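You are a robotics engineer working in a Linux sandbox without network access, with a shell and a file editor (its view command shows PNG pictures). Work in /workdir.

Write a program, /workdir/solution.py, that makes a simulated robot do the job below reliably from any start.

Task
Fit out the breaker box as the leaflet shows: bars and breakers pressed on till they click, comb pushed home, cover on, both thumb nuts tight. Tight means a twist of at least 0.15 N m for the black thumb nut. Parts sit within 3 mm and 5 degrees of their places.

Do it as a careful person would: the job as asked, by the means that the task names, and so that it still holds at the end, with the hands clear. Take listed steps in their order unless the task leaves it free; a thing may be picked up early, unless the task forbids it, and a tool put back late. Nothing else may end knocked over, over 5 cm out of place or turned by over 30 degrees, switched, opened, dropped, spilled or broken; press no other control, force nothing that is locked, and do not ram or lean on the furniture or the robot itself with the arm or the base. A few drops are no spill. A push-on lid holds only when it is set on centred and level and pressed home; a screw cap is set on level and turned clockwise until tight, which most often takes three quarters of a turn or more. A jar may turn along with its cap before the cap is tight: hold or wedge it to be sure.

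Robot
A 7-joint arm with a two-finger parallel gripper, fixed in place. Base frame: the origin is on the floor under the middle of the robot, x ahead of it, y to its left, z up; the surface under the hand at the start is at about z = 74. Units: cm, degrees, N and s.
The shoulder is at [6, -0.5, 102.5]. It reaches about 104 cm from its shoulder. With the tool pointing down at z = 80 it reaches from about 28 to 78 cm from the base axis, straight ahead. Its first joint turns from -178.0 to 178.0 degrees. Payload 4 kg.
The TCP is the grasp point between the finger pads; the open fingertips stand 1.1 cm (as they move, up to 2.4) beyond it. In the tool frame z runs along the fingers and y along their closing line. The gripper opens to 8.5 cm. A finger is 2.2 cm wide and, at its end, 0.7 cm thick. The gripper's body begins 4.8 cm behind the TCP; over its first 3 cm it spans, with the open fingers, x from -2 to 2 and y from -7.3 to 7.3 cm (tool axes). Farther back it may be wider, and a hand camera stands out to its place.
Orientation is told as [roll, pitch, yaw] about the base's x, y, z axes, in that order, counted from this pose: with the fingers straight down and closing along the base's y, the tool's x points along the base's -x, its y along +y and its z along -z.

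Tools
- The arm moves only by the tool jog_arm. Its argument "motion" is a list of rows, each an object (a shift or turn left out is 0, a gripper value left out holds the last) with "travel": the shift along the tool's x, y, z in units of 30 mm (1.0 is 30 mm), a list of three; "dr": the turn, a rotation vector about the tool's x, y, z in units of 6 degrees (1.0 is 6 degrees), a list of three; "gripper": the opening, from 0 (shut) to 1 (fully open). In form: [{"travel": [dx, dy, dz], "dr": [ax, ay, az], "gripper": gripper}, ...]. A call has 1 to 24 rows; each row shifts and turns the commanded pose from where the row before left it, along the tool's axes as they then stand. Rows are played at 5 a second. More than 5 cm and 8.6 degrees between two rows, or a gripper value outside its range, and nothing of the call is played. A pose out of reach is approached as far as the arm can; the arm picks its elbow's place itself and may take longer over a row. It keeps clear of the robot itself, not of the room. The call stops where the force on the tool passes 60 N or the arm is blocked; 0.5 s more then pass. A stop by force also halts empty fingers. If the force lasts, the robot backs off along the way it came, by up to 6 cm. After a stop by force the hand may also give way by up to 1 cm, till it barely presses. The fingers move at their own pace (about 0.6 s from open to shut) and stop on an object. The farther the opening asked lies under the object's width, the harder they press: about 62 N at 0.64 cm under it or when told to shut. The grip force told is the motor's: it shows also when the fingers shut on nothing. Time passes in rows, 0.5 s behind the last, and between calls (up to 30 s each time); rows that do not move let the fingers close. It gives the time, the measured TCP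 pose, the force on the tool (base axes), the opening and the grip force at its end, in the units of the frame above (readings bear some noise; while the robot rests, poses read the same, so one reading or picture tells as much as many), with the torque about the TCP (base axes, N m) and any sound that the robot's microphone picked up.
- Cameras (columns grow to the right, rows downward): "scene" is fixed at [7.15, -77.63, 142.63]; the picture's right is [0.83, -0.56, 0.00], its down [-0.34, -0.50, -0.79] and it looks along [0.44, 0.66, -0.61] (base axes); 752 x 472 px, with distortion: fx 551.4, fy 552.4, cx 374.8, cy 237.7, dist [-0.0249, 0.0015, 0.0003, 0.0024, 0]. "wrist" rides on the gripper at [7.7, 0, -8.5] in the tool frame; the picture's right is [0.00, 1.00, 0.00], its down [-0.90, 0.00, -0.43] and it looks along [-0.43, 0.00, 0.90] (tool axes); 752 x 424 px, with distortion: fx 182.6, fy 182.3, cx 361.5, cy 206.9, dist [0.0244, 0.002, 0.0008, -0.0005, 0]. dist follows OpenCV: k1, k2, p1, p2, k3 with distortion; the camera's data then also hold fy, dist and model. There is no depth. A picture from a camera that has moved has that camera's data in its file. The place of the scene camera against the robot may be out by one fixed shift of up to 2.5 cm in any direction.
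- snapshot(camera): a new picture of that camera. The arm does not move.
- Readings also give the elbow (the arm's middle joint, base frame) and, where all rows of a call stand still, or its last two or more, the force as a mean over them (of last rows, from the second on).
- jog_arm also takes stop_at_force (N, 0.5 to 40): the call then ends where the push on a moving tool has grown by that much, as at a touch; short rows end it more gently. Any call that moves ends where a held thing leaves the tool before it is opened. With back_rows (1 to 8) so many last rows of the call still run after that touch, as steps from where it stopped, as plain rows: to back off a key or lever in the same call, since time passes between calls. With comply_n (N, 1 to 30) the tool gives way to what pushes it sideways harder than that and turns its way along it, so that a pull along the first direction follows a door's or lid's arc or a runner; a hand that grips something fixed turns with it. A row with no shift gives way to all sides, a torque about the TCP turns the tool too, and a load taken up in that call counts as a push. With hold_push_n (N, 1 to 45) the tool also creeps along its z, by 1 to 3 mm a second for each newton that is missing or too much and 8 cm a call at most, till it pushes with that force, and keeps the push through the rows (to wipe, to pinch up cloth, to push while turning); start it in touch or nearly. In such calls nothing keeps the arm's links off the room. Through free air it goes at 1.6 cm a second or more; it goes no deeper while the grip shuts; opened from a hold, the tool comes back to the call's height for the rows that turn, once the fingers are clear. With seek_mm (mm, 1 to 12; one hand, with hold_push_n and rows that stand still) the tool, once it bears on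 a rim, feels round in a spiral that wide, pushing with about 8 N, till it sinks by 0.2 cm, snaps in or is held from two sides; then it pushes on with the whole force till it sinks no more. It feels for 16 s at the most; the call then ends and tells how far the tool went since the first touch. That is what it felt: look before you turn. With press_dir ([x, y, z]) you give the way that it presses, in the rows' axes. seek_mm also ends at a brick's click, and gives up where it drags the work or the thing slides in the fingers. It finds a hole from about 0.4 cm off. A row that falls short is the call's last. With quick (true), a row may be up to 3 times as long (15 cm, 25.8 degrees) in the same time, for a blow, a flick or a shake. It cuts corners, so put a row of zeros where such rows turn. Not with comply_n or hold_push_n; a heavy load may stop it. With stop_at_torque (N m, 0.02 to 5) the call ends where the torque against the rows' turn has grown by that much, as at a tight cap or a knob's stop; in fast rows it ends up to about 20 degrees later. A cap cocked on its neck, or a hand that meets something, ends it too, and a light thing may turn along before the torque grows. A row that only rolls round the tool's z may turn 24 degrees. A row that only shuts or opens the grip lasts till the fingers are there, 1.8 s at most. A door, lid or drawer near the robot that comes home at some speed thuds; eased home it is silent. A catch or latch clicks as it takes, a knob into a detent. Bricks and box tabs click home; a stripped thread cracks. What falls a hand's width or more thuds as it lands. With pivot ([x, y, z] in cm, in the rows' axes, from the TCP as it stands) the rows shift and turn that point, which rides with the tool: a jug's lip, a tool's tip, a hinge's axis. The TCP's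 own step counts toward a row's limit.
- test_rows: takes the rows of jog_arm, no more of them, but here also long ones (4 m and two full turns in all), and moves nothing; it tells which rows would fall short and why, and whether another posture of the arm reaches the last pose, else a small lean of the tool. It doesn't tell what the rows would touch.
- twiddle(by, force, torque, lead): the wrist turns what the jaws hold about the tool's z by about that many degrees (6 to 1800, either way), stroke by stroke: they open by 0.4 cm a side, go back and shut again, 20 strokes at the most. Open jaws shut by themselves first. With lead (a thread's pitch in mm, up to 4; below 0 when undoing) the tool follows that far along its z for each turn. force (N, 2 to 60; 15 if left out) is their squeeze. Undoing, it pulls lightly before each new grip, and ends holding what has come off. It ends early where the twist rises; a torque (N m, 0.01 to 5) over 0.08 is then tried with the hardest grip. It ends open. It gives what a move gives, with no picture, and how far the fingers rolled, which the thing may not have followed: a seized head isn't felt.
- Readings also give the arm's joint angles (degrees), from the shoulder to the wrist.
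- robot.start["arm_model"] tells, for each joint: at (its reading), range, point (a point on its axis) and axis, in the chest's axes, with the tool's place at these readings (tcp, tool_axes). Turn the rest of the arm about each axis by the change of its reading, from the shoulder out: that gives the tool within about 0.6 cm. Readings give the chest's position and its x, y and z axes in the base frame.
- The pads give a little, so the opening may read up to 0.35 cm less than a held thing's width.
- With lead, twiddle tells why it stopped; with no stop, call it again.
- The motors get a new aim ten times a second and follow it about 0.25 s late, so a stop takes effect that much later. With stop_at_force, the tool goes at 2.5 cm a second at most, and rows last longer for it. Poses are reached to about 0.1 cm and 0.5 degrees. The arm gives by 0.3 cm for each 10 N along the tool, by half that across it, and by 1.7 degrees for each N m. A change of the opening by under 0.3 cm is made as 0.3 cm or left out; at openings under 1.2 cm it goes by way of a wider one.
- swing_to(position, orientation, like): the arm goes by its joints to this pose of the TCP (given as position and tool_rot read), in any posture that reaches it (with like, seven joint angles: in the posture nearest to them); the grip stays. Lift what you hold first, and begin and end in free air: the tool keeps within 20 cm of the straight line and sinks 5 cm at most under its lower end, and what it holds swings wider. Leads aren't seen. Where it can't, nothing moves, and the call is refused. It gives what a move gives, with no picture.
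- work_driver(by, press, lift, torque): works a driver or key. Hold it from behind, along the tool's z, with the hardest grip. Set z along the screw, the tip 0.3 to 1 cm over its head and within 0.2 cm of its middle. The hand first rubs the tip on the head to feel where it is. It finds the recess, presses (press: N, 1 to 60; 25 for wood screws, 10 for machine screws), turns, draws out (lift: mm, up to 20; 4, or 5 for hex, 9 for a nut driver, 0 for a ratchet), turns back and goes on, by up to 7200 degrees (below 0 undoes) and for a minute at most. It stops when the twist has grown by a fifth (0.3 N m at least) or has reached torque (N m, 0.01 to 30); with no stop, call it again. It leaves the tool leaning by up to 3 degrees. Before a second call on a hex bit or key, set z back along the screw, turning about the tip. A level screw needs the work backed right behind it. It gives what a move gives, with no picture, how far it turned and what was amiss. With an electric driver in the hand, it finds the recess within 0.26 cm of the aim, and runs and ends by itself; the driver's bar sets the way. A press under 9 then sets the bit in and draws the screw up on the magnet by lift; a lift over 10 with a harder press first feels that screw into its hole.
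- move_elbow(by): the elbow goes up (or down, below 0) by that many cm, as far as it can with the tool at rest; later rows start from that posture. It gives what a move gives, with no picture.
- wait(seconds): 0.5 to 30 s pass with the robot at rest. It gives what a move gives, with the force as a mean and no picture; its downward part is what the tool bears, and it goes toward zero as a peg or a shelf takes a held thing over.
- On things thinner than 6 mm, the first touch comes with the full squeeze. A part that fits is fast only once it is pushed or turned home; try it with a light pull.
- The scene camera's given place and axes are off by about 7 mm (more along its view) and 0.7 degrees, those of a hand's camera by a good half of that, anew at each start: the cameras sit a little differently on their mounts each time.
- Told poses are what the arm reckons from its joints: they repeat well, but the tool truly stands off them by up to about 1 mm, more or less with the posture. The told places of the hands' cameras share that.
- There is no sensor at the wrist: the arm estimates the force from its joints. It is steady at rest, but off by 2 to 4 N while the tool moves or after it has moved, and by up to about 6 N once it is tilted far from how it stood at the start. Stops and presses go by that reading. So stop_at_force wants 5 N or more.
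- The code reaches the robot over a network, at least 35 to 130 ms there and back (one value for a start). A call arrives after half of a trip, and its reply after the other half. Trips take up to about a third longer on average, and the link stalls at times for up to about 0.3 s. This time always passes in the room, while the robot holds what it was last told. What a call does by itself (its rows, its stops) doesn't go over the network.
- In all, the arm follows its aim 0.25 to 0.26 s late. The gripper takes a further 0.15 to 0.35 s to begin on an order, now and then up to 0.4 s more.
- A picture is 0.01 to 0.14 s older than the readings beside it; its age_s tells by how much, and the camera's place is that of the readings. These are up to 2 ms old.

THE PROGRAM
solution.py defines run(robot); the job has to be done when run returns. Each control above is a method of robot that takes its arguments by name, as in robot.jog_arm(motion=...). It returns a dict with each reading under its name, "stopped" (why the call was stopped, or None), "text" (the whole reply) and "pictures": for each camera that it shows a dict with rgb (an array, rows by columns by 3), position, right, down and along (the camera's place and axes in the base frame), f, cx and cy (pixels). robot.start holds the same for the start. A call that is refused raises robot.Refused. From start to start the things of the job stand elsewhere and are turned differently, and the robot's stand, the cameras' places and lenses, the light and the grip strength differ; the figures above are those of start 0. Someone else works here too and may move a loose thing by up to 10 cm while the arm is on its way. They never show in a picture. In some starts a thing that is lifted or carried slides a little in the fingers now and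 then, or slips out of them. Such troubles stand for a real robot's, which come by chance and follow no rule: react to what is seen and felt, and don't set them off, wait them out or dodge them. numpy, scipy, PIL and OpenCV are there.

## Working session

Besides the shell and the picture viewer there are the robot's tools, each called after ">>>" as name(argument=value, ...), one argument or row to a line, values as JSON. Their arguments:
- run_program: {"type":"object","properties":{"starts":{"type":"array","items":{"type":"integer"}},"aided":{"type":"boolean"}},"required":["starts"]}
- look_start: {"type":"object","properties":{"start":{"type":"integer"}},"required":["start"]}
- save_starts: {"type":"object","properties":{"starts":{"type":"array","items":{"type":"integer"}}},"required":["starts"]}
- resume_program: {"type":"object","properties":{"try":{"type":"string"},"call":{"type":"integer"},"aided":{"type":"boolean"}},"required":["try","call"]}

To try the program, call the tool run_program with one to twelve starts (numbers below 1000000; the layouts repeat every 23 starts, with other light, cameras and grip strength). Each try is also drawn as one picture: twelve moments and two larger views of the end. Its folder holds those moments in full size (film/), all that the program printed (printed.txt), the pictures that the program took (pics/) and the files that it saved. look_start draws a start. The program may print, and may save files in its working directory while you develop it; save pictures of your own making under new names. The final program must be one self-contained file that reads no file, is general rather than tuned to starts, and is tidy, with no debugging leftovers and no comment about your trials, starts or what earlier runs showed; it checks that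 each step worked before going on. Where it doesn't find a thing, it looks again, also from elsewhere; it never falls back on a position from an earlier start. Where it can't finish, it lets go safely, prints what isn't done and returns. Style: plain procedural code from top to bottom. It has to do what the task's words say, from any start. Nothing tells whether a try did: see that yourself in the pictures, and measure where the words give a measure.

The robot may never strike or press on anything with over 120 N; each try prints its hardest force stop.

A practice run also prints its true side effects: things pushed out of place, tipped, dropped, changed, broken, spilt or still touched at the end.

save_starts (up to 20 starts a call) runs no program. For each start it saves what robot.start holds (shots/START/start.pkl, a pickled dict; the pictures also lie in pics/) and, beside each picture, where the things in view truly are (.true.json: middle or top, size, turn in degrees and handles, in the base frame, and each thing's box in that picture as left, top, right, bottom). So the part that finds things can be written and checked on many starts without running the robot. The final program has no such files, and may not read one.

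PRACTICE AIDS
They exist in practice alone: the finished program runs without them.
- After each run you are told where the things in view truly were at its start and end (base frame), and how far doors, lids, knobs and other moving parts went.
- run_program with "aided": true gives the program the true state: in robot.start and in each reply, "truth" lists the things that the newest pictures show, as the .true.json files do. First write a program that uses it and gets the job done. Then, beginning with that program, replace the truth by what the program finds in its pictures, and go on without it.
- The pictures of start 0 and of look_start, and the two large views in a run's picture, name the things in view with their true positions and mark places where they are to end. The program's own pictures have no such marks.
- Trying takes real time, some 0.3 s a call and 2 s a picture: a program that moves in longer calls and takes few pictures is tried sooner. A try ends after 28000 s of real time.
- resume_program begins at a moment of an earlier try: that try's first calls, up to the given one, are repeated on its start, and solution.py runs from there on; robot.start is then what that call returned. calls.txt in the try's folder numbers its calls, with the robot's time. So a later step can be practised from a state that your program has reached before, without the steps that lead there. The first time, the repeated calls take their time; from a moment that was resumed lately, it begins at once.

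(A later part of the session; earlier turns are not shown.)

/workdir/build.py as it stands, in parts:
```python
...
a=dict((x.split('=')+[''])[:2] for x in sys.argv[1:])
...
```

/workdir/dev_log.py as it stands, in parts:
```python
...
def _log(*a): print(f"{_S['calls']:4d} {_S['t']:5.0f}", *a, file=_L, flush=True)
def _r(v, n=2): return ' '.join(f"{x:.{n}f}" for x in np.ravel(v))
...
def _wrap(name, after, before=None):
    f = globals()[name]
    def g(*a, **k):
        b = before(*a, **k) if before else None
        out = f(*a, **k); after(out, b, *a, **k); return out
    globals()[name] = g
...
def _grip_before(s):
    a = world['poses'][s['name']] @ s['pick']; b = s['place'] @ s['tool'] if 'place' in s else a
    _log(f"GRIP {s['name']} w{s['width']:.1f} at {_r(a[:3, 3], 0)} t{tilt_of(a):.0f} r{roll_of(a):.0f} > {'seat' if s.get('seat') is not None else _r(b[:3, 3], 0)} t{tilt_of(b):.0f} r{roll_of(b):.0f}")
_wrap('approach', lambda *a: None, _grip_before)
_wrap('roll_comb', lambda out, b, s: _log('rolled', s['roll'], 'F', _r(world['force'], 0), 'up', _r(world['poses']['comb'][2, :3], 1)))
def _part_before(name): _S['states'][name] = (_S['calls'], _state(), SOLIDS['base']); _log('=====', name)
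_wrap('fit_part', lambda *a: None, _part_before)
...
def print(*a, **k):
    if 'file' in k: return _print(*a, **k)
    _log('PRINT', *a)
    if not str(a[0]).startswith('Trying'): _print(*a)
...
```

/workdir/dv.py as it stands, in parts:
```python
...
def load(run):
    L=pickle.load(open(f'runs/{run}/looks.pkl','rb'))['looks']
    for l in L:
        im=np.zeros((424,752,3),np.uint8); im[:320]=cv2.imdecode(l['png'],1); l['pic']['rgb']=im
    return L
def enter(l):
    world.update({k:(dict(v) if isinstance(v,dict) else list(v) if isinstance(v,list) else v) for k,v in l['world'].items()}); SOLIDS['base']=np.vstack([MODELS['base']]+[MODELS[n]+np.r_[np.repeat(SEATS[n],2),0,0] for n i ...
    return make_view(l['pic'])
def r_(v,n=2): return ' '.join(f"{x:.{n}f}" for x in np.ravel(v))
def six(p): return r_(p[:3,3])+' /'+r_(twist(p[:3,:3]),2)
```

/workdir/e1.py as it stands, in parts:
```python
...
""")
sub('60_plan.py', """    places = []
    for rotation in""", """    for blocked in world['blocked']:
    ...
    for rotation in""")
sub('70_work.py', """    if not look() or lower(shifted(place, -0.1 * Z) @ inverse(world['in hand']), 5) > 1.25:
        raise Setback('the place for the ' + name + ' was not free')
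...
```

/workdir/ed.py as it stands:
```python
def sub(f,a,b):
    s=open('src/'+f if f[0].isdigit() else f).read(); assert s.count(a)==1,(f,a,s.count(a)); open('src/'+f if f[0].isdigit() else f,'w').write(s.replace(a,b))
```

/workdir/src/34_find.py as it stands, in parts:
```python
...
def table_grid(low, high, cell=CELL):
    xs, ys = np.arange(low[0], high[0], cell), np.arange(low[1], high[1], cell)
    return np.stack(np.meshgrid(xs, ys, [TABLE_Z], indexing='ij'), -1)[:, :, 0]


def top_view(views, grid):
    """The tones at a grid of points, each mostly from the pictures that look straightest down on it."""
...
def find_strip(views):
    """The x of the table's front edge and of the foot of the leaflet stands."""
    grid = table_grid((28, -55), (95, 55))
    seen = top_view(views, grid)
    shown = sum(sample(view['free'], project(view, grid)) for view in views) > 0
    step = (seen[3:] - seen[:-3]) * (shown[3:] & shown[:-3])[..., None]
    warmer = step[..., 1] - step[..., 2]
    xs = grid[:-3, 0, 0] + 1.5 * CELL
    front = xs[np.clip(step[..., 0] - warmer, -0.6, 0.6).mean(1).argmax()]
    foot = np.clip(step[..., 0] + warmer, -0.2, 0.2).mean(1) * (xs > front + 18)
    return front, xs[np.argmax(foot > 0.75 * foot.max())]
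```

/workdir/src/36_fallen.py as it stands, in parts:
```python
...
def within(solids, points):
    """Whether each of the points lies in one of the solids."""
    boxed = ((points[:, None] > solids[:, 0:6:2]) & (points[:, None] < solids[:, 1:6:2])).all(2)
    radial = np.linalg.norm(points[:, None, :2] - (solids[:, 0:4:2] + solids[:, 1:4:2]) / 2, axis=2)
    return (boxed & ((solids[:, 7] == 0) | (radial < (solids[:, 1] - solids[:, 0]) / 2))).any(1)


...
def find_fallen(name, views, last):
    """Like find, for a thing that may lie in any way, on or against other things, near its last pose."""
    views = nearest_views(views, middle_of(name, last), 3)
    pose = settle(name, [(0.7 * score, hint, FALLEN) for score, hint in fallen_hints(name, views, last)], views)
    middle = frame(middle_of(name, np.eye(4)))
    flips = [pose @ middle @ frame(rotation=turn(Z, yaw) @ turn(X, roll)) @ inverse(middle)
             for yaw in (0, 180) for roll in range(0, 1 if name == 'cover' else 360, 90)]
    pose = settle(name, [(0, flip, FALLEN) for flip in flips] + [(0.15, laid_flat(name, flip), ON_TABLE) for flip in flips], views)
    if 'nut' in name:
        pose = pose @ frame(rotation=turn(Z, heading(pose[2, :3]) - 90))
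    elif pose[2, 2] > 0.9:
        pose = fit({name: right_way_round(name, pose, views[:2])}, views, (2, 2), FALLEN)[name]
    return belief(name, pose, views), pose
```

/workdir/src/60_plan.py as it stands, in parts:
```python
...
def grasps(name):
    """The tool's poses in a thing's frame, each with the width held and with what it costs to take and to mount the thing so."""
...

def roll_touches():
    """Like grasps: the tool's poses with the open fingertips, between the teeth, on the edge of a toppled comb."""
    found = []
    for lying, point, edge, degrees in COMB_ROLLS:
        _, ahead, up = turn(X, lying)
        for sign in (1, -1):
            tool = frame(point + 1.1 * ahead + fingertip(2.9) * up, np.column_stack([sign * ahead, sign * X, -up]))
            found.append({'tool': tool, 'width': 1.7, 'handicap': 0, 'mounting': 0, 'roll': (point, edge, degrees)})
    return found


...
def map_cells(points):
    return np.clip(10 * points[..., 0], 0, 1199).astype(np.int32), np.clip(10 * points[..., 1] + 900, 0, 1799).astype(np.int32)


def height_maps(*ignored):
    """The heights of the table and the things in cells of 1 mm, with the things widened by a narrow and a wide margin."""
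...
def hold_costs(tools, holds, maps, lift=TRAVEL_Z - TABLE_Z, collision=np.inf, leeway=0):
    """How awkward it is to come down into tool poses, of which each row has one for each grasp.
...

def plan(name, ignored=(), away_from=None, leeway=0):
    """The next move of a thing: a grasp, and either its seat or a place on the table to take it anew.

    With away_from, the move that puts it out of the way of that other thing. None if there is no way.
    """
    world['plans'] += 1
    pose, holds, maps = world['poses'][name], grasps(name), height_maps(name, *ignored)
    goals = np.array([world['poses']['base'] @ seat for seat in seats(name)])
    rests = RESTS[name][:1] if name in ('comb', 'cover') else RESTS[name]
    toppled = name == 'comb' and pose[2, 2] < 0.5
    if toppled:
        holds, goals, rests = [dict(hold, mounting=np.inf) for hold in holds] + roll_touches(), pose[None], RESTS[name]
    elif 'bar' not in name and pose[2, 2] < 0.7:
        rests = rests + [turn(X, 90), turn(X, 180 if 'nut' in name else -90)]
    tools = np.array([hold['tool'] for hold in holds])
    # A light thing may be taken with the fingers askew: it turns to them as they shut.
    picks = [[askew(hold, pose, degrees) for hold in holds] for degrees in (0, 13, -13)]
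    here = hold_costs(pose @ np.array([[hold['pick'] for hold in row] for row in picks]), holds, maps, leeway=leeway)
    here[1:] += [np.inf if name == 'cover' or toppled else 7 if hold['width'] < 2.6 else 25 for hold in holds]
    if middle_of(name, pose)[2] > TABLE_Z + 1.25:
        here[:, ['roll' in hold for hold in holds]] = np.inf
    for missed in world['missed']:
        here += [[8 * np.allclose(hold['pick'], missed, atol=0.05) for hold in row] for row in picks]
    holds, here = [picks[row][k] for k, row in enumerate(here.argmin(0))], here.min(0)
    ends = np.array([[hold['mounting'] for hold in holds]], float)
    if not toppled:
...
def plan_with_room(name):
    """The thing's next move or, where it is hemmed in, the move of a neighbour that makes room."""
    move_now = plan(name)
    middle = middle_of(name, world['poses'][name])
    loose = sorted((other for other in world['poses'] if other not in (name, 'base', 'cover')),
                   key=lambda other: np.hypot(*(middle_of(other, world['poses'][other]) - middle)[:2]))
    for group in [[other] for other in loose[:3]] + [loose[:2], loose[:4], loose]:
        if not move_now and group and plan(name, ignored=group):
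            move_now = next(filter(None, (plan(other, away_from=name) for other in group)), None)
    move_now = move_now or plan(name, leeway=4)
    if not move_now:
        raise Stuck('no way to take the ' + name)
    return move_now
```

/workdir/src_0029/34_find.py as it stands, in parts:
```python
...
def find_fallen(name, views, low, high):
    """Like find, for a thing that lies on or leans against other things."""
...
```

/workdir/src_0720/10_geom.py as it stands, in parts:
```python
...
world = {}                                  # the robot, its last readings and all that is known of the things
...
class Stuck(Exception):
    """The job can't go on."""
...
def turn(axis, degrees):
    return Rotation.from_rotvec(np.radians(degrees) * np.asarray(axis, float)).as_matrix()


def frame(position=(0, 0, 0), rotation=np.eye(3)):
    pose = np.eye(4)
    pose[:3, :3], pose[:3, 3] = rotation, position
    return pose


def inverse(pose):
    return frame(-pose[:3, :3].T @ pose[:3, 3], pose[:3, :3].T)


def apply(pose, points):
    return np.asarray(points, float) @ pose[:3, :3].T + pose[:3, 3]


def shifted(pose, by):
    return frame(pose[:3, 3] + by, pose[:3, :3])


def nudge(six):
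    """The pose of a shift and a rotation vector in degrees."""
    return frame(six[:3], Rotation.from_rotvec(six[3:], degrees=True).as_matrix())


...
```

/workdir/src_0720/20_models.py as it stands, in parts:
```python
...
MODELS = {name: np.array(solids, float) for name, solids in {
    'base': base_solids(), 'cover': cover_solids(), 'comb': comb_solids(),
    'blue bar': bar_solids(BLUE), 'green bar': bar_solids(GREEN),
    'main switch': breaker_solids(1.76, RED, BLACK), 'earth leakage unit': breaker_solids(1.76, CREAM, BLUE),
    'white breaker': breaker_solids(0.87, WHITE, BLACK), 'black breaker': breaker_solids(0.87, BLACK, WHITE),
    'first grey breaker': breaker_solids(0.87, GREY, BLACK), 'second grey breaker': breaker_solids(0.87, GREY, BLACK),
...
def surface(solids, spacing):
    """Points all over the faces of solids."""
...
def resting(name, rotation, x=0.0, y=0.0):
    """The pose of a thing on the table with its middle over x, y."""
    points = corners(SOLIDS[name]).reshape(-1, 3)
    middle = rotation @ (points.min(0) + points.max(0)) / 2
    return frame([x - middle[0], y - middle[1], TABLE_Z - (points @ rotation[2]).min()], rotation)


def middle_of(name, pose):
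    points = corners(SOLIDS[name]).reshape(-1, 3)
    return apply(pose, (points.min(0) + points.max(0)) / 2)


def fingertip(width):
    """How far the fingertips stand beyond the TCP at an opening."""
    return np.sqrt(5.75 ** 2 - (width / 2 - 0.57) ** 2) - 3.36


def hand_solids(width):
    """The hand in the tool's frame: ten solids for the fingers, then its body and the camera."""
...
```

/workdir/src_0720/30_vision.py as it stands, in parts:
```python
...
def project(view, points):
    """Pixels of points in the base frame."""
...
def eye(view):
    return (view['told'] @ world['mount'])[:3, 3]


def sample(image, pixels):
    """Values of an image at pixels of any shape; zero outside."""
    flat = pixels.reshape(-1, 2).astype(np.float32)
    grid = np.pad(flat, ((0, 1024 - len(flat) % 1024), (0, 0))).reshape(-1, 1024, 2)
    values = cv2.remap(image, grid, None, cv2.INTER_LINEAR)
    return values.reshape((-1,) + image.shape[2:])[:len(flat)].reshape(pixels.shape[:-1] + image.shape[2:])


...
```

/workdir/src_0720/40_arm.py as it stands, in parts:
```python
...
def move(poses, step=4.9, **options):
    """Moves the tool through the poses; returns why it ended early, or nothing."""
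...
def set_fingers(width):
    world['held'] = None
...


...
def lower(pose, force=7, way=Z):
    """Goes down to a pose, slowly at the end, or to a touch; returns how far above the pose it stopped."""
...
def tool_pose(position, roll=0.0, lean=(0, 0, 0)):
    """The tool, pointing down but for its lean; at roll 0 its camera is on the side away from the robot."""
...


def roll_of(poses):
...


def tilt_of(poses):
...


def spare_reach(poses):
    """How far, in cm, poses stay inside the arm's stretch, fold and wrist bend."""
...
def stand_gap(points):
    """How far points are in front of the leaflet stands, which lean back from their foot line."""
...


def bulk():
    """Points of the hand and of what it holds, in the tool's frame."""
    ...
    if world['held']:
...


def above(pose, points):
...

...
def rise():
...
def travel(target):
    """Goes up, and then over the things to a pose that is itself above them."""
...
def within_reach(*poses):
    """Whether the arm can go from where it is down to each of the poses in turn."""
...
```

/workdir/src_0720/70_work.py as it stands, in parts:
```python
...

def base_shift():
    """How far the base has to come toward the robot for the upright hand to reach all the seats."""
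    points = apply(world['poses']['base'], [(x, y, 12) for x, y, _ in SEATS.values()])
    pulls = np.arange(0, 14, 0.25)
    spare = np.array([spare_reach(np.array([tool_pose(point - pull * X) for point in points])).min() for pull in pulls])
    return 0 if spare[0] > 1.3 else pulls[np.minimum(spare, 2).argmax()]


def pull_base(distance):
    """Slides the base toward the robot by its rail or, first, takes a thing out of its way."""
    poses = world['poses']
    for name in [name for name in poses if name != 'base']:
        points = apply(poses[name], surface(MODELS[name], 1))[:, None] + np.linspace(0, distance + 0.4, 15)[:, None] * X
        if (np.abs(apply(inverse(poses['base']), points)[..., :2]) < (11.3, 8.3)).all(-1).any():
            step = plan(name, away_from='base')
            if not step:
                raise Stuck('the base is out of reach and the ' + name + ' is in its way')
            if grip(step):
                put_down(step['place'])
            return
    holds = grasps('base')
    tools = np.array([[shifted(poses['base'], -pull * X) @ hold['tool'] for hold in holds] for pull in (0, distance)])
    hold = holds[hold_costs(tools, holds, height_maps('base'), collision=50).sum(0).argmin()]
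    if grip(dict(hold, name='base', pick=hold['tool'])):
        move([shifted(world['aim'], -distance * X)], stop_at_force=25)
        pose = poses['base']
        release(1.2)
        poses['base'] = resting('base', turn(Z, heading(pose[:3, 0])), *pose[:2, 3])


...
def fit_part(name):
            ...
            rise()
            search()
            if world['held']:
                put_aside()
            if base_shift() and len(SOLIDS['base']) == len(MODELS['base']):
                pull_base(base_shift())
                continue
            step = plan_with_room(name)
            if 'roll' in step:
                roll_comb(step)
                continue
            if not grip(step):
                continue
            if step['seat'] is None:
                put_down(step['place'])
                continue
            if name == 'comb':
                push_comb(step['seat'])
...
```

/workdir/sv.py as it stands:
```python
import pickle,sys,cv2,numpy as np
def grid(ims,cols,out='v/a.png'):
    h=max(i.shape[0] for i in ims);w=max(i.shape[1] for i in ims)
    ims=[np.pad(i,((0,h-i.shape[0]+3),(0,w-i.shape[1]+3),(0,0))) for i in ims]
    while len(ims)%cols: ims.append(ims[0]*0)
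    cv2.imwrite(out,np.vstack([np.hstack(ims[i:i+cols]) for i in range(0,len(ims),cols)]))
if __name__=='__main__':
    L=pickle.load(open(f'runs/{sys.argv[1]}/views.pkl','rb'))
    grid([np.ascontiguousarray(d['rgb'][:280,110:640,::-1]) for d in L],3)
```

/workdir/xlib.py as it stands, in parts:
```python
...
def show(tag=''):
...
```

View /workdir/runs/037_start81/film.png

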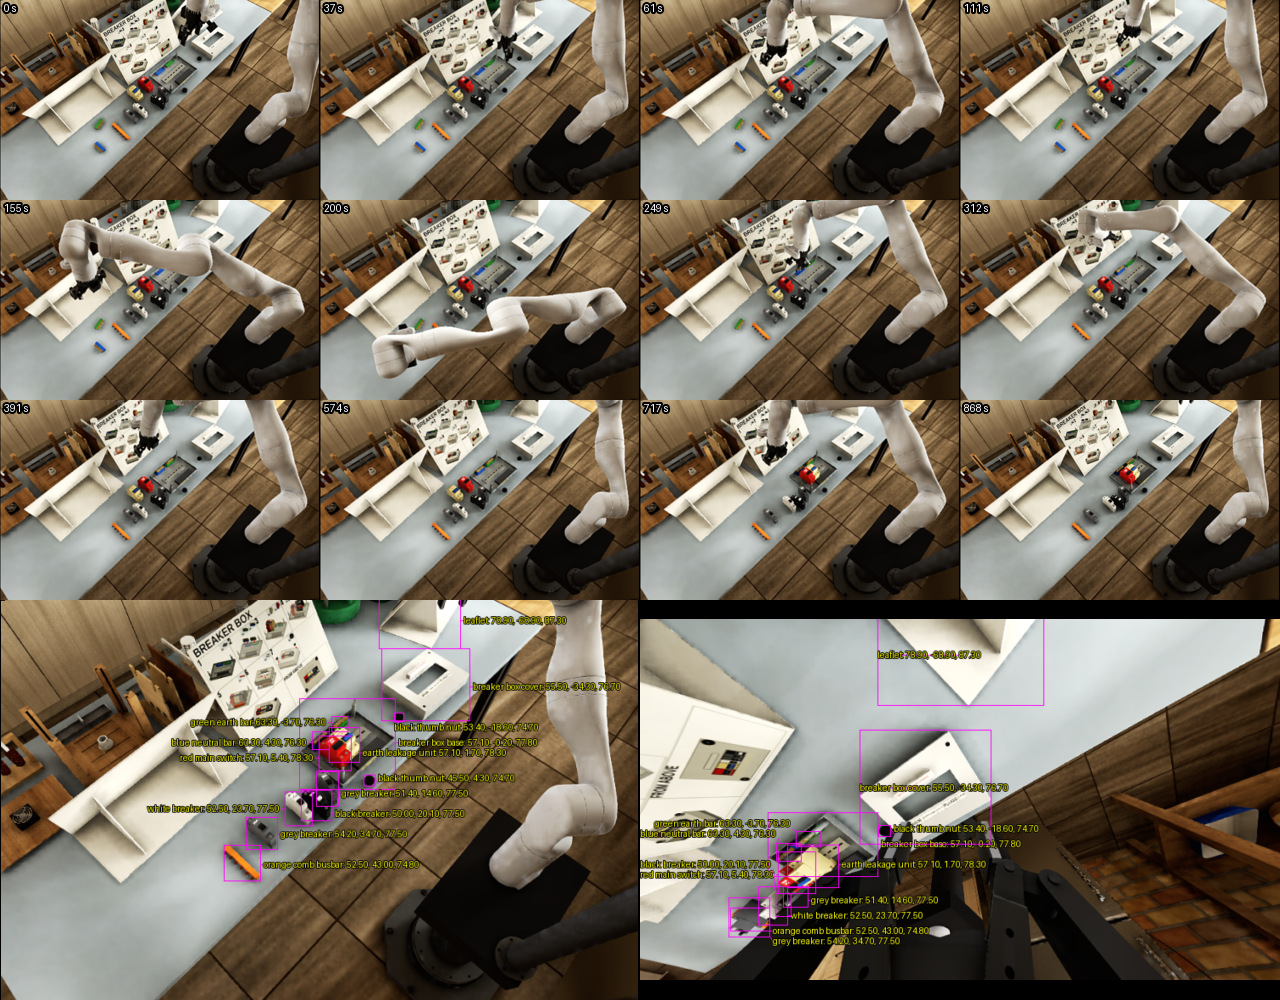

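```bash
cd /workdir; export OMP_NUM_THREADS=1 OPENBLAS_NUM_THREADS=1; cat > st.py <<'E'
from dv import *
import matplotlib; matplotlib.use('Agg')
E
python -c "import matplotlib" 2>&1; cat > st.py <<'E'
from dv import *
rows=[]
for run in sys.argv[1:]:
    L=load(run); V=[enter(l) for l in L[:3]]
    g=table_grid((28,-55),(95,55)); tot=0; W=1e-16
    for v in V:
        px,rays=project(v,g),eye(v)-g; w=(sample(v['free'],px)*rays[...,2]**4/(rays**2).sum(-1)**4)[...,None]; tot=tot+w*sample(v['rgb'].astype(np.float32),px); W=W+w
    im=(tot/W).astype(np.uint8)[::-1,::-1,::-1].copy()
    seen=top_view(V,g); shown=sum(sample(v['free'],project(v,g)) for v in V)>0
    step=(seen[3:]-seen[:-3])*(shown[3:]&shown[:-3])[...,None]; warmer=step[...,1]-step[...,2]
    foot=np.clip(step[...,0]+warmer,-.2,.2).mean(1); pl=np.zeros((len(im),120,3),np.uint8)
    for i,f in enumerate(foot): cv2.line(pl,(40,len(im)-2-i),(int(40+f*500),len(im)-2-i),(255,255,255))
    rows.append(np.hstack([im,pl])); print(run,find_strip(V),world['table colour'])
cv2.imwrite('v/a.png',cv2.resize(np.vstack([np.hstack(rows[i:i+2]) for i in range(0,len(rows),2)]),None,fx=1.4,fy=1.4))
E
python st.py 037_start81 037_start79
```

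```text
Traceback (most recent call last):
  File "<string>", line 1, in <module>
    import matplotlib
ModuleNotFoundError: No module named 'matplotlib'
037_start81 (np.float64(42.85000000000004), np.float64(87.25000000000014)) [187.12402 202.42188 203.18262]
037_start79 (np.float64(43.75000000000004), np.float64(67.7500000000001)) [171.80176 179.29297 180.38916]
```

View /workdir/v/a.png

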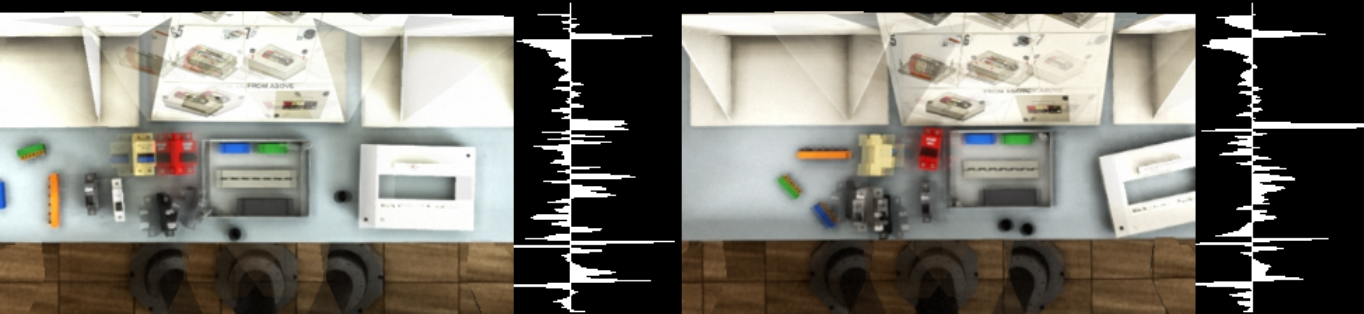

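```bash
cd /workdir; awk '$1>=186 && $1<=275' runs/037_start78/log.txt | cut -c1-190; grep -E "=====|PRINT|GRIP|scan#|find |fallen " runs/037_start91/log.txt | awk '$1>=325 && $1<=560' | cut -c1-150
```

```text
 187   346 STOP stopped in row 3: the held thing left the tool; the commanded pose is now the measured one [] [64.68, 0.39, 90.04] [-18.2, 50.8, -40.7, 65.9, 31.3, 73.8, 71.3] [1.0, -0.3, -1
 188   347 PRINT Trying again: it slipped out of the fingers
 188   347 SEARCH ['main switch']
 197   356 scan#32:3 truth main switch {(64.5, 6.5, 75.8): 90} in base ['-15.5 0.9 1.8']
 197   356 find main switch q0.61 64.5 6.5 75.8 up 1 -0 -0 yaw 56
 197   356 fallen main switch q0.62 64.5 6.5 75.8 up 1.0 -0.0 -0.0
 199   356 GRIP main switch w4.5 at 66 9 77 t13 r67 > 57 43 77 t0 r98
 203   387 look#35 True main switch q0.82/139 d[0.00 -0.08 -0.07 /0.0 0.0 0.0] err[-0.06 -0.00 -0.04]
 205   395 lower -0.02 F 1 -1 -0 xy 0.03 -0.02
 206   396 shut 4.93
 207   398 PRINT Trying again: the fingers missed the main switch
 208   400 SEARCH ['main switch']
 217   409 scan#36:3 truth main switch {(64.7, 6.5, 75.8): 90} in base ['-15.5 1.2 1.8']
 217   409 find main switch q0.63 64.8 6.5 75.8 up 1 0 0 yaw -135
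 217   409 fallen main switch q0.63 64.8 6.5 75.8 up 1.0 0.0 0.0
 219   409 GRIP main switch w4.5 at 66 9 77 t13 r-113 > 56 36 77 t0 r-78
 223   439 look#39 True main switch q0.61/118 d[-0.00 -0.02 0.03 /-0.1 -0.0 -0.0] err[0.09 0.05 -0.04]
 225   450 lower -0.04 F 1 0 0 xy 0.06 -0.01
 226   452 shut 4.96
 227   453 PRINT Trying again: the fingers missed the main switch
 228   454 SEARCH ['main switch']
 237   464 scan#40:3 truth main switch {(65.1, 6.5, 75.8): 90} in base ['-15.5 1.5 1.8']
 237   464 find main switch q0.63 65.2 6.6 75.8 up 1 -0 0 yaw -19
 237   464 fallen main switch q0.63 65.2 6.6 75.8 up 1.0 -0.0 0.0
 239   464 GRIP main switch w4.5 at 66 9 76 t0 r66 > 57 46 76 t0 r96
 243   498 SEARCH ['second grey breaker']
 252   509 scan#44:3 truth second grey breaker {(55.3, 9.0, 77.5): 0} in base ['-17.9 -8.3 3.5']
 252   509 find second grey breaker q0.65 55.4 9.1 77.6 up 0 0 1 yaw -101
 252   509 fallen second grey breaker q0.66 55.4 9.0 77.6 up 0.0 0.0 1.0
 252   509 look#43 False 
 254   509 GRIP main switch w4.5 at 66 9 76 t0 r66 > 57 43 76 t0 r98
 258   538 look#47 True main switch q0.81/161 d[0.00 0.00 -0.03 /-0.0 0.0 -0.0] err[0.06 -0.00 -0.04]
 260   544 lower 0.02 F 3 0 1 xy -0.06 -0.01
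 261   546 shut 4.52
 265   551 look#48 True main switch* q0.88/51 d[0.00 0.05 -0.12 /-0.0 0.1 0.0] err[0.10 -0.04 0.05]
 266   556 lower 0.09 F 1 -1 -0 xy -0.09 -0.03
 270   559 GRIP main switch w4.5 at 56 44 76 t55 r-83 > 66 24 81 t35 r85
 275   572 look#49 True main switch q0.92/85 d[0.00 0.04 0.17 /0.6 0.0 0.0] err[0.13 0.02 -0.04]
 327   546 ===== black breaker
 329   546 GRIP black breaker w4.5 at 52 13 81 t0 r76 > seat t0 r105
 338   559 PRINT Trying again: it slipped out of the fingers
 347   568 scan#46:3 truth black breaker {(48.5, 9.2, 74.9): 90} in base ['-18.2 -10.0 0.9']
 347   568 find black breaker q0.81 48.5 9.3 74.9 up -1 -0 0 yaw -83
 347   568 fallen black breaker q0.81 48.5 9.3 74.9 up -1.0 -0.0 0.0
 349   568 GRIP black breaker w4.5 at 49 7 76 t0 r90 > 53 18 76 t0 r-79
 366   626 GRIP black breaker w4.5 at 53 19 76 t55 r-80 > 58 12 81 t35 r-71
 382   656 GRIP black breaker w4.5 at 57 13 81 t0 r-73 > seat t0 r105
 391   669 PRINT Trying again: it slipped out of the fingers
 400   677 scan#54:3 truth black breaker {(57.6, 10.1, 74.9): 90} in base ['-19.1 -0.9 0.9']
 400   677 find black breaker q0.84 57.6 10.1 74.9 up 1 0 -0 yaw -58
 400   677 fallen black breaker q0.84 57.6 10.1 74.9 up 1.0 0.0 -0.0
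 402   677 GRIP black breaker w4.5 at 59 7 77 t35 r112 > 56 16 81 t55 r74
 419   732 GRIP black breaker w4.5 at 56 15 81 t0 r-105 > seat t0 r105
 446   786 ===== comb
 448   786 GRIP comb w1.3 at 53 44 77 t0 r97 > seat t0 r101
 457   801 PRINT Trying again: it slipped out of the fingers
 466   812 scan#63:3 truth comb {(49.0, 40.0, 74.8): 180} in base ['-49.0 -9.6 0.8']
 466   812 find comb q0.69 49.1 40.1 74.8 up 0 0 1 yaw 115
 466   812 fallen comb q0.79 49.1 40.1 74.8 up -0.0 0.0 -1.0
 468   812 GRIP comb w1.7 at 51 41 78 t0 r-14 > seat t0 r-14
 485   845 scan#67:3 truth comb {(49.8, 40.4, 75.0): 90} in base ['-49.4 -8.8 1.0']
 485   845 find comb q0.81 49.9 40.4 75.0 up 0 1 0 yaw -65
 485   845 fallen comb q0.81 49.9 40.4 75.0 up 0.0 1.0 0.0
 487   845 GRIP comb w1.7 at 51 41 78 t0 r-14 > seat t0 r-14
 504   877 scan#71:3 truth comb {(50.9, 40.9, 74.8): 0} in base ['-49.9 -7.7 0.8']
 504   877 find comb q0.81 51.0 41.0 74.8 up 0 0 1 yaw -65
 504   877 fallen comb q0.81 51.0 41.0 74.9 up 0.0 0.0 1.0
 506   877 GRIP comb w1.3 at 51 41 77 t0 r76 > seat t0 r101
 516   904 PRINT Trying again: it slipped out of the fingers
 525   914 scan#75:3 truth comb {(55.8, 30.8, 74.8): 0} in base ['-39.8 -2.7 0.8']
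 525   914 find comb q0.77 55.8 30.9 74.8 up -0 0 1 yaw -67
 525   914 fallen comb q0.78 55.8 30.9 74.8 up -0.0 0.0 1.0
 527   914 GRIP comb w1.7 at 54 30 78 t0 r-6 > seat t0 r-6
 544   947 scan#79:3 truth comb {(54.9, 30.4, 75.0): 90} in base ['-39.4 -3.6 1.0']
 544   947 find comb q0.80 55.0 30.5 75.0 up 0 1 -0 yaw 113
 544   947 fallen comb q0.80 55.0 30.5 75.0 up 0.0 1.0 -0.0
 546   947 GRIP comb w1.7 at 53 30 78 t0 r-6 > seat t0 r-6
```

```bash
cd /workdir; export OMP_NUM_THREADS=1 OPENBLAS_NUM_THREADS=1; python - <<'E'
from ed import sub
sub('34_find.py',"* (xs > front + 18)","* (np.abs(xs - front - 25) < 7)")
sub('60_plan.py','''def roll_touches():''','''def makeshift(name, holds, maps):
    """Those of the grasps, moved back or aside, that have room while both pads still get a fair hold on the thing."""
    pad, found = np.mgrid[-1:1.1:0.25, 0:1, -2.6:0:0.25].reshape(3, -1).T, []
    for hold in holds:
        for aside, back in np.mgrid[-0.7:1:0.7, 0:1.3:0.55].reshape(2, -1).T:
            tool = hold['tool'] @ frame((aside, 0, -back))
            inside, outside = ([within(MODELS[name], apply(tool, pad + (0, side * half, fingertip(hold['width'])))).sum()
                                for side in (1, -1)] for half in hold['width'] / 2 + np.array([-0.15, 0.15]))
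            if min(inside) >= 12 and not any(outside):
                found.append(dict(hold, tool=tool, mounting=np.inf, handicap=hold['handicap'] + 6 + 150 / min(inside)))
    tools = np.array([hold['tool'] for hold in found]).reshape(1, -1, 4, 4)
    return [hold for hold, cost in zip(found, hold_costs(world['poses'][name] @ tools, found, maps)[0]) if cost < np.inf]


def roll_touches():''')
sub('60_plan.py',"def plan(name, ignored=(), away_from=None, leeway=0):","def plan(name, ignored=(), away_from=None, leeway=None):")
sub('60_plan.py',"""    With away_from, the move that puts it out of the way of that other thing. None if there is no way.
""","""    With away_from, the move that puts it out of the way of that other thing. With a leeway, makeshift
    grasps are tried too. None if there is no way.
""")
sub('60_plan.py',"    toppled = name == 'comb'","    if leeway is not None:\n        holds += makeshift(name, holds, maps)\n    toppled = name == 'comb'")
sub('60_plan.py',"holds, maps, leeway=leeway)","holds, maps, leeway=leeway or 0)")
sub('60_plan.py',"move_now or plan(name, leeway=4)","move_now or plan(name, leeway=0) or plan(name, leeway=4)")
E
cat > t77.py <<'E'
from dv import *
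import dv; dv.within_reach=lambda *p: True
L=load('037_start77'); V=[enter(l) for l in L[15:18]]; n='blue bar'
last=L[14]['world']['poses'][n]; last=shifted(last,np.array([66,-.3,85])-last[:3,3])
q,g=find_fallen(n,V,last); print(q,r_(middle_of(n,g)),r_(g[2,:3]))
P=world['poses']; P[n]=g; world['lost']=[]
for i in range(4):
    t0=time.time(); m=plan_with_room(n); A=P[n]@m['pick']; b=m['place']@m['tool']
    print(m['name'],m['width'],m['handicap'],six(m['tool']),f"t{tilt_of(A):.0f}>t{tilt_of(b):.0f}",r_(m['place'][2,:3],0),m['seat'] is not None,time.time()-t0); P[m['name']]=m['place']
    if m['seat'] is not None: break
E
python t77.py; python st.py 037_start81 037_start79
```

```text
0.8728674164452597 72.27 -0.83 75.49 -0.07 -0.97 -0.22
037_start81 (np.float64(42.85000000000004), np.float64(67.45000000000009)) [187.12402 202.42188 203.18262]
037_start79 (np.float64(43.75000000000004), np.float64(67.7500000000001)) [171.80176 179.29297 180.38916]Traceback (most recent call last):
  File "/workdir/t77.py", line 8, in <module>
    t0=time.time(); m=plan_with_room(n); A=P[n]@m['pick']; b=m['place']@m['tool']
                      ~~~~~~~~~~~~~~^^^
  File "src/60_plan.py", line 237, in plan_with_room
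    raise Stuck('no way to take the ' + name)
dv.Stuck: no way to take the blue bar
```

```bash
cd /workdir; export OMP_NUM_THREADS=1 OPENBLAS_NUM_THREADS=1; cat > t77b.py <<'E'
exec(open('t77.py').read().split('for i in range(4)')[0])
print('in base',six(inverse(P['base'])@g),world['foot'],world['middle stand'])
H=grasps(n); maps=height_maps(n); M=makeshift(n,H,maps); print(len(H),len(M))
for h in H:
    t=g@h['tool']
    if tilt_of(t)<40 and abs(t[2,1])<.5:
        w=h['width']; f=apply(t,surface(np.vstack([hand_solids(w)[:10],hand_solids(w+1.2)[:10]]),.75)); b=apply(t,surface(hand_solids(w+1.2)[10:],1.5))
        print(f"w{w:.1f} t{tilt_of(t):.0f} r{roll_of(t):.0f} reach {spare_reach(t):.1f} {spare_reach(frame(9.3*Z)@t):.1f} tight {(f[:,2]-maps[0][map_cells(f)]).min():.2f} gap {stand_gap(f).min():.1f} {stand_gap(b).min():.1f}")
cv2.imwrite('v/a.png',np.hstack([cv2.resize(show(v,n,g,5,25),(400,400)) for v in V]))
E
python t77b.py
```

```text
0.8728674164452597 72.27 -0.83 75.49 -0.07 -0.97 -0.22
in base 1.45 4.95 1.74 /-11.17 131.79 -104.66 77.95000000000012 1.3832291700711123
204 14
w5.6 t13 r-166 reach 14.0 12.6 tight -0.17 gap 4.2 8.5
w5.6 t13 r14 reach 14.0 12.6 tight -0.17 gap 4.2 4.9
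w5.6 t5 r-167 reach 5.7 4.3 tight 0.30 gap 4.3 5.1
w5.6 t5 r13 reach 5.7 4.3 tight 0.30 gap 4.3 1.0
w5.6 t28 r-165 reach 22.0 20.8 tight -0.16 gap 4.7 11.4
w5.6 t28 r15 reach 22.0 20.8 tight -0.16 gap 4.7 9.3
w5.6 t13 r-167 reach 0.2 -1.0 tight 0.29 gap 4.3 2.8
w5.6 t13 r13 reach 0.2 -1.0 tight 0.29 gap 4.3 -1.5
w5.6 t38 r-165 reach 20.8 21.6 tight -0.15 gap 5.1 12.6
w5.6 t38 r15 reach 20.8 21.6 tight -0.15 gap 5.1 12.2
w5.6 t23 r-168 reach -5.5 -6.4 tight 0.31 gap 3.5 0.3
w5.6 t23 r12 reach -5.5 -6.4 tight 0.31 gap 3.5 -4.1
w5.6 t28 r-168 reach -7.9 -8.7 tight 0.26 gap 3.0 -0.7
w5.6 t28 r12 reach -7.9 -8.7 tight 0.26 gap 3.0 -5.1
w5.6 t33 r-168 reach -10.3 -10.9 tight 0.20 gap 2.5 -1.7
w5.6 t33 r12 reach -10.3 -10.9 tight 0.20 gap 2.5 -6.1
w5.6 t38 r-168 reach -12.5 -13.0 tight 0.27 gap 1.8 -3.1
w5.6 t38 r12 reach -12.5 -13.0 tight 0.27 gap 1.8 -7.4
w2.2 t13 r-76 reach 14.5 13.0 tight -0.88 gap 4.0 7.3
w2.2 t13 r104 reach 14.5 13.0 tight -0.88 gap 4.0 7.3
w2.2 t23 r-78 reach 15.8 14.5 tight -0.88 gap 4.4 8.0
w2.2 t23 r102 reach 15.8 14.5 tight -0.88 gap 4.4 8.0
w2.2 t17 r-74 reach 11.8 10.4 tight -0.59 gap 4.0 6.5
w2.2 t17 r106 reach 11.8 10.4 tight -0.59 gap 4.0 6.5
w2.2 t32 r-80 reach 15.8 14.8 tight -0.88 gap 4.4 7.7
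w2.2 t32 r100 reach 15.8 14.8 tight -0.88 gap 4.4 7.7
w2.2 t24 r-72 reach 9.5 8.3 tight -0.48 gap 4.0 5.7
w2.2 t24 r108 reach 9.5 8.3 tight -0.48 gap 4.0 5.7
w2.2 t38 r-70 reach 5.2 4.6 tight -0.34 gap 4.0 3.2
w2.2 t38 r110 reach 5.2 4.6 tight -0.34 gap 4.0 4.4
w2.2 t13 r-77 reach 14.9 13.4 tight -0.71 gap 4.6 7.8
w2.2 t13 r103 reach 14.9 13.4 tight -0.71 gap 4.6 7.8
w2.2 t13 r-75 reach 14.1 12.6 tight -0.47 gap 3.9 7.2
w2.2 t13 r105 reach 14.1 12.6 tight -0.47 gap 3.9 7.2
w2.2 t23 r-79 reach 16.0 14.7 tight -0.71 gap 5.0 8.5
w2.2 t23 r101 reach 16.0 14.7 tight -0.71 gap 5.0 8.5
w2.2 t23 r-77 reach 15.7 14.3 tight -0.47 gap 4.3 7.9
w2.2 t23 r103 reach 15.7 14.3 tight -0.47 gap 4.3 7.9
w2.2 t17 r-75 reach 12.5 11.0 tight -0.56 gap 4.6 7.0
w2.2 t17 r105 reach 12.5 11.0 tight -0.56 gap 4.6 7.0
w2.2 t17 r-72 reach 11.3 9.8 tight -0.04 gap 3.9 6.4
w2.2 t17 r108 reach 11.3 9.8 tight -0.04 gap 3.9 6.4
w2.2 t32 r-81 reach 15.9 14.9 tight -0.71 gap 4.9 8.2
w2.2 t32 r99 reach 15.9 14.9 tight -0.71 gap 4.9 8.2
w2.2 t32 r-78 reach 15.8 14.8 tight -0.47 gap 4.3 7.6
w2.2 t32 r102 reach 15.8 14.8 tight -0.47 gap 4.3 7.6
w2.2 t24 r-74 reach 10.2 9.0 tight -0.57 gap 4.6 6.3
w2.2 t24 r106 reach 10.2 9.0 tight -0.57 gap 4.6 6.3
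w2.2 t24 r-71 reach 8.8 7.6 tight 0.19 gap 3.9 4.6
w2.2 t24 r109 reach 8.8 7.6 tight 0.19 gap 3.9 5.7
w2.2 t38 r-72 reach 6.1 5.5 tight -0.59 gap 4.6 3.7
w2.2 t38 r108 reach 6.1 5.5 tight -0.59 gap 4.6 4.9
w2.2 t38 r-69 reach 4.4 3.8 tight 0.09 gap 3.9 2.8
w2.2 t38 r111 reach 4.4 3.8 tight 0.09 gap 3.9 4.3
```

View /workdir/v/a.png

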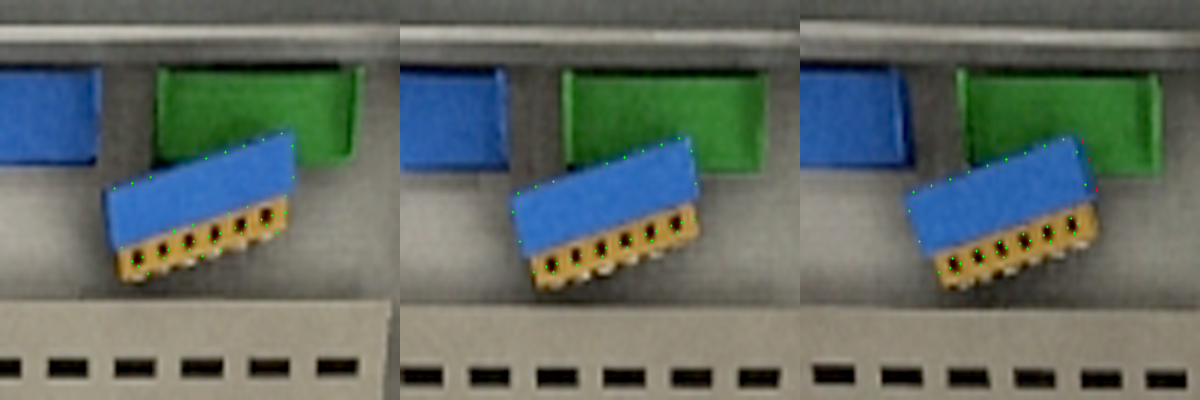

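```bash
cd /workdir; export OMP_NUM_THREADS=1 OPENBLAS_NUM_THREADS=1; python - <<'E'
from ed import sub
sub('36_fallen.py',"""    elif pose[2, 2] > 0.9:
""","""    elif 'bar' in name:
        pose = pose @ frame(rotation=turn(Z, 180 * (pose[2, 1] < 0)))
    elif pose[2, 2] > 0.9:
""")
E
python t77.py; grep -n "_DROP" dev_log.py | cut -c1-120; cat drops.py
```

```text
0.8728678106746288 72.27 -0.83 75.49 0.07 0.97 -0.22
blue bar 5.6 0 0.00 1.68 0.20 /58.11 58.11 -75.73 t5>t15 0 1 0 False 2.477529287338257
blue bar 5.6 0 0.00 1.53 2.44 /107.28 107.28 -33.83 t55>t35 0 0 1 False 2.337057113647461
blue bar 1.4 0 0.00 0.00 3.09 /180.00 0.00 0.00 t0>t0 0 -0 1 True 0.1487126350402832
10:    n = world['held']; rng = _S.setdefault('rng', np.random.default_rng(int(abs(world['joints']).sum() * 10) + _DROP)
26:            if _DROP and k == 'jog_arm' and _dropping(kw): 
30:            if _DROP and k == 'twiddle': return dict(s.r.wait(seconds=0.5), stopped='torque asked for')
111:        if _DROP:
import glob,re,sys
for f in sorted(glob.glob(f'runs/{sys.argv[1]}_start*/log.txt'),key=lambda f:int(f.split('start')[1][:-8])):
    L=open(f).read().split('\n'); print('##',f[5:-8])
    for i,l in enumerate(L):
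        m=re.search(r'DROP (.*?) \[(.*?)\]',l)
        if not m: continue
        n=m.group(1); p=[round(float(x)) for x in m.group(2).split(',')]; end=next((j for j in range(i+1,len(L)) if '=====' in L[j] or 'END' in L[j]),len(L)); seg=L[i+1:end]
        sc=next((x for x in seg if 'scan#' in x and n in x),''); t=re.search(r'scan#(\S+).*\{(.*)\}',sc)
        fi=next((x.split(n)[1].split(' up')[0] for x in seg if ' find '+n in x),''); k=next((j for j,x in enumerate(seg) if ' find '+n in x),0); fa=seg[k+1].split(n)[1].split(' up')[0] if k+1<len(seg) and 'fallen '+n in seg[k+1] else ''
        out=next((x.split('GAVE UP')[1].replace(n,'').strip()[:30] for x in seg if 'GAVE UP' in x),'ok')
        print(n.replace('breaker','').replace('earth leakage unit','elu')[:11].ljust(11),*p,'S' if 'slow' in l else '-',t and t.group(1),t and t.group(2).replace('(','').replace(')','').replace(',',''),'|',fi[:6],fa,'|',out)
```

```bash
cd /workdir; export OMP_NUM_THREADS=1 OPENBLAS_NUM_THREADS=1; python - <<'E'
from ed import sub
sub('60_plan.py',"""    move_now = move_now or plan(name, leeway=0) or plan(name, leeway=4)
    if not move_now:
        raise Stuck('no way to take the ' + name)
    return move_now
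""","""    return move_now or plan(name, leeway=0) or plan(name, leeway=4)


def plan_push(name):
    \"\"\"The first and the last pose of the shut fingers for pushing a thing a little way toward free room.\"\"\"
    pose, maps, draw = world['poses'][name], height_maps(name), np.random.default_rng(world['plans'])
    points, middle = apply(pose, surface(MODELS[name], 0.4)), middle_of(name, pose)
    pushes, costs = [], []
    for way in [turn(Z, yaw) @ X for yaw in range(0, 360, 30)]:
        moved = points + 3 * way
        cost = 30 * np.maximum(maps[0][map_cells(moved)] - moved[:, 2], 0).mean() + draw.uniform(0, 4)
        cost += 2 * abs(moved[:, 0].mean() - (world['front'] + world['foot']) / 2) + 20 * (stand_gap(moved).min() < 0)
        behind = middle + way * (((points - middle) @ way).min() - 1.8)
        for height in np.linspace(middle[2] - 0.3, points[:, 2].max() - 0.5, 3):
            for roll, tilt in np.mgrid[-90:91:45, 0:31:15].reshape(2, -1).T:
                start = tool_pose(np.r_[behind[:2], height], roll, -tilt * Y) @ frame(-fingertip(0) * Z)
                pushes.append((start, shifted(start, 4 * way)))
                costs.append(cost + height - middle[2])
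    costs += hold_costs(np.array(pushes), [{'width': 0}] * 2, maps).sum(1)
    for row in np.argsort(costs)[:15]:
        if np.isfinite(costs[row]) and within_reach(*pushes[row]):
            return pushes[row]
    raise Stuck('no way to take the ' + name)
""")
sub('70_work.py','''def base_shift():''','''def push_free(name):
    """Pushes a thing that can't be gripped where it lies."""
    start, end = plan_push(name)
    set_fingers(0)
    travel(above(start, bulk()))
    if lower(start) < 0.3:
        move([end], step=0.2, stop_at_force=8)
    rise()
    world['lost'].append(name)


def base_shift():''')
sub('70_work.py',"""            if 'roll' in step:
""","""            if not step:
                push_free(name)
                continue
            if 'roll' in step:
""")
s=open('dev_log.py').read()
s=s.replace("def _part_before","_wrap('plan_push', lambda out, b, n: _log('PUSH', n, _r(middle_of(n, world['poses'][n]), 1), 'up', _r(world['poses'][n][2, :3], 1), 'from', _r(out[0][:3, 3], 1), 'to', _r(out[1][:3, 3], 1), f't{tilt_of(out[0]):.0f}'))\ndef _part_before")
s=s.replace("""_log(f"GRIP {s['name']} w{s['width']:.1f} at""","""_log(f"GRIP {s['name']} w{s['width']:.1f} h{s['handicap']:.0f} at""")
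open('dev_log.py','w').write(s)
E
cat > t77.py <<'E'
from dv import *
import dv; dv.within_reach=lambda *p: True
L=load('037_start77'); V=[enter(l) for l in L[15:18]]; P=world['poses']; world['lost']=[]
for n,g in (('blue bar',P['base']@nudge(np.array([1.45,4.95,1.74,-11.17,131.79,-104.66]))),('comb',resting('comb',turn(Z,90)@turn(X,233),76.5,40)),('white breaker',resting('white breaker',turn(Z,90)@turn(Y,90),74,-50))):
    P[n]=g; t0=time.time(); a,b=plan_push(n); print(n,r_(middle_of(n,g),1),r_(a[:3,3],1),r_(b[:3,3],1),tilt_of(a),roll_of(a),time.time()-t0)
E
python t77.py; python build.py drop=2
```

```text
blue bar 72.3 -0.8 75.5 72.3 4.0 78.0 72.3 -0.0 78.0 0.0 90.0 0.13277816772460938
comb 76.5 40.0 74.7 75.3 47.3 77.5 75.3 43.3 77.5 29.999999999999993 -45.40005669652044 0.05585074424743652
white breaker 74.0 -50.0 74.9 67.0 -50.0 77.0 71.0 -50.0 77.0 30.000000000000004 0.4784192405403189 0.04926562309265137
```

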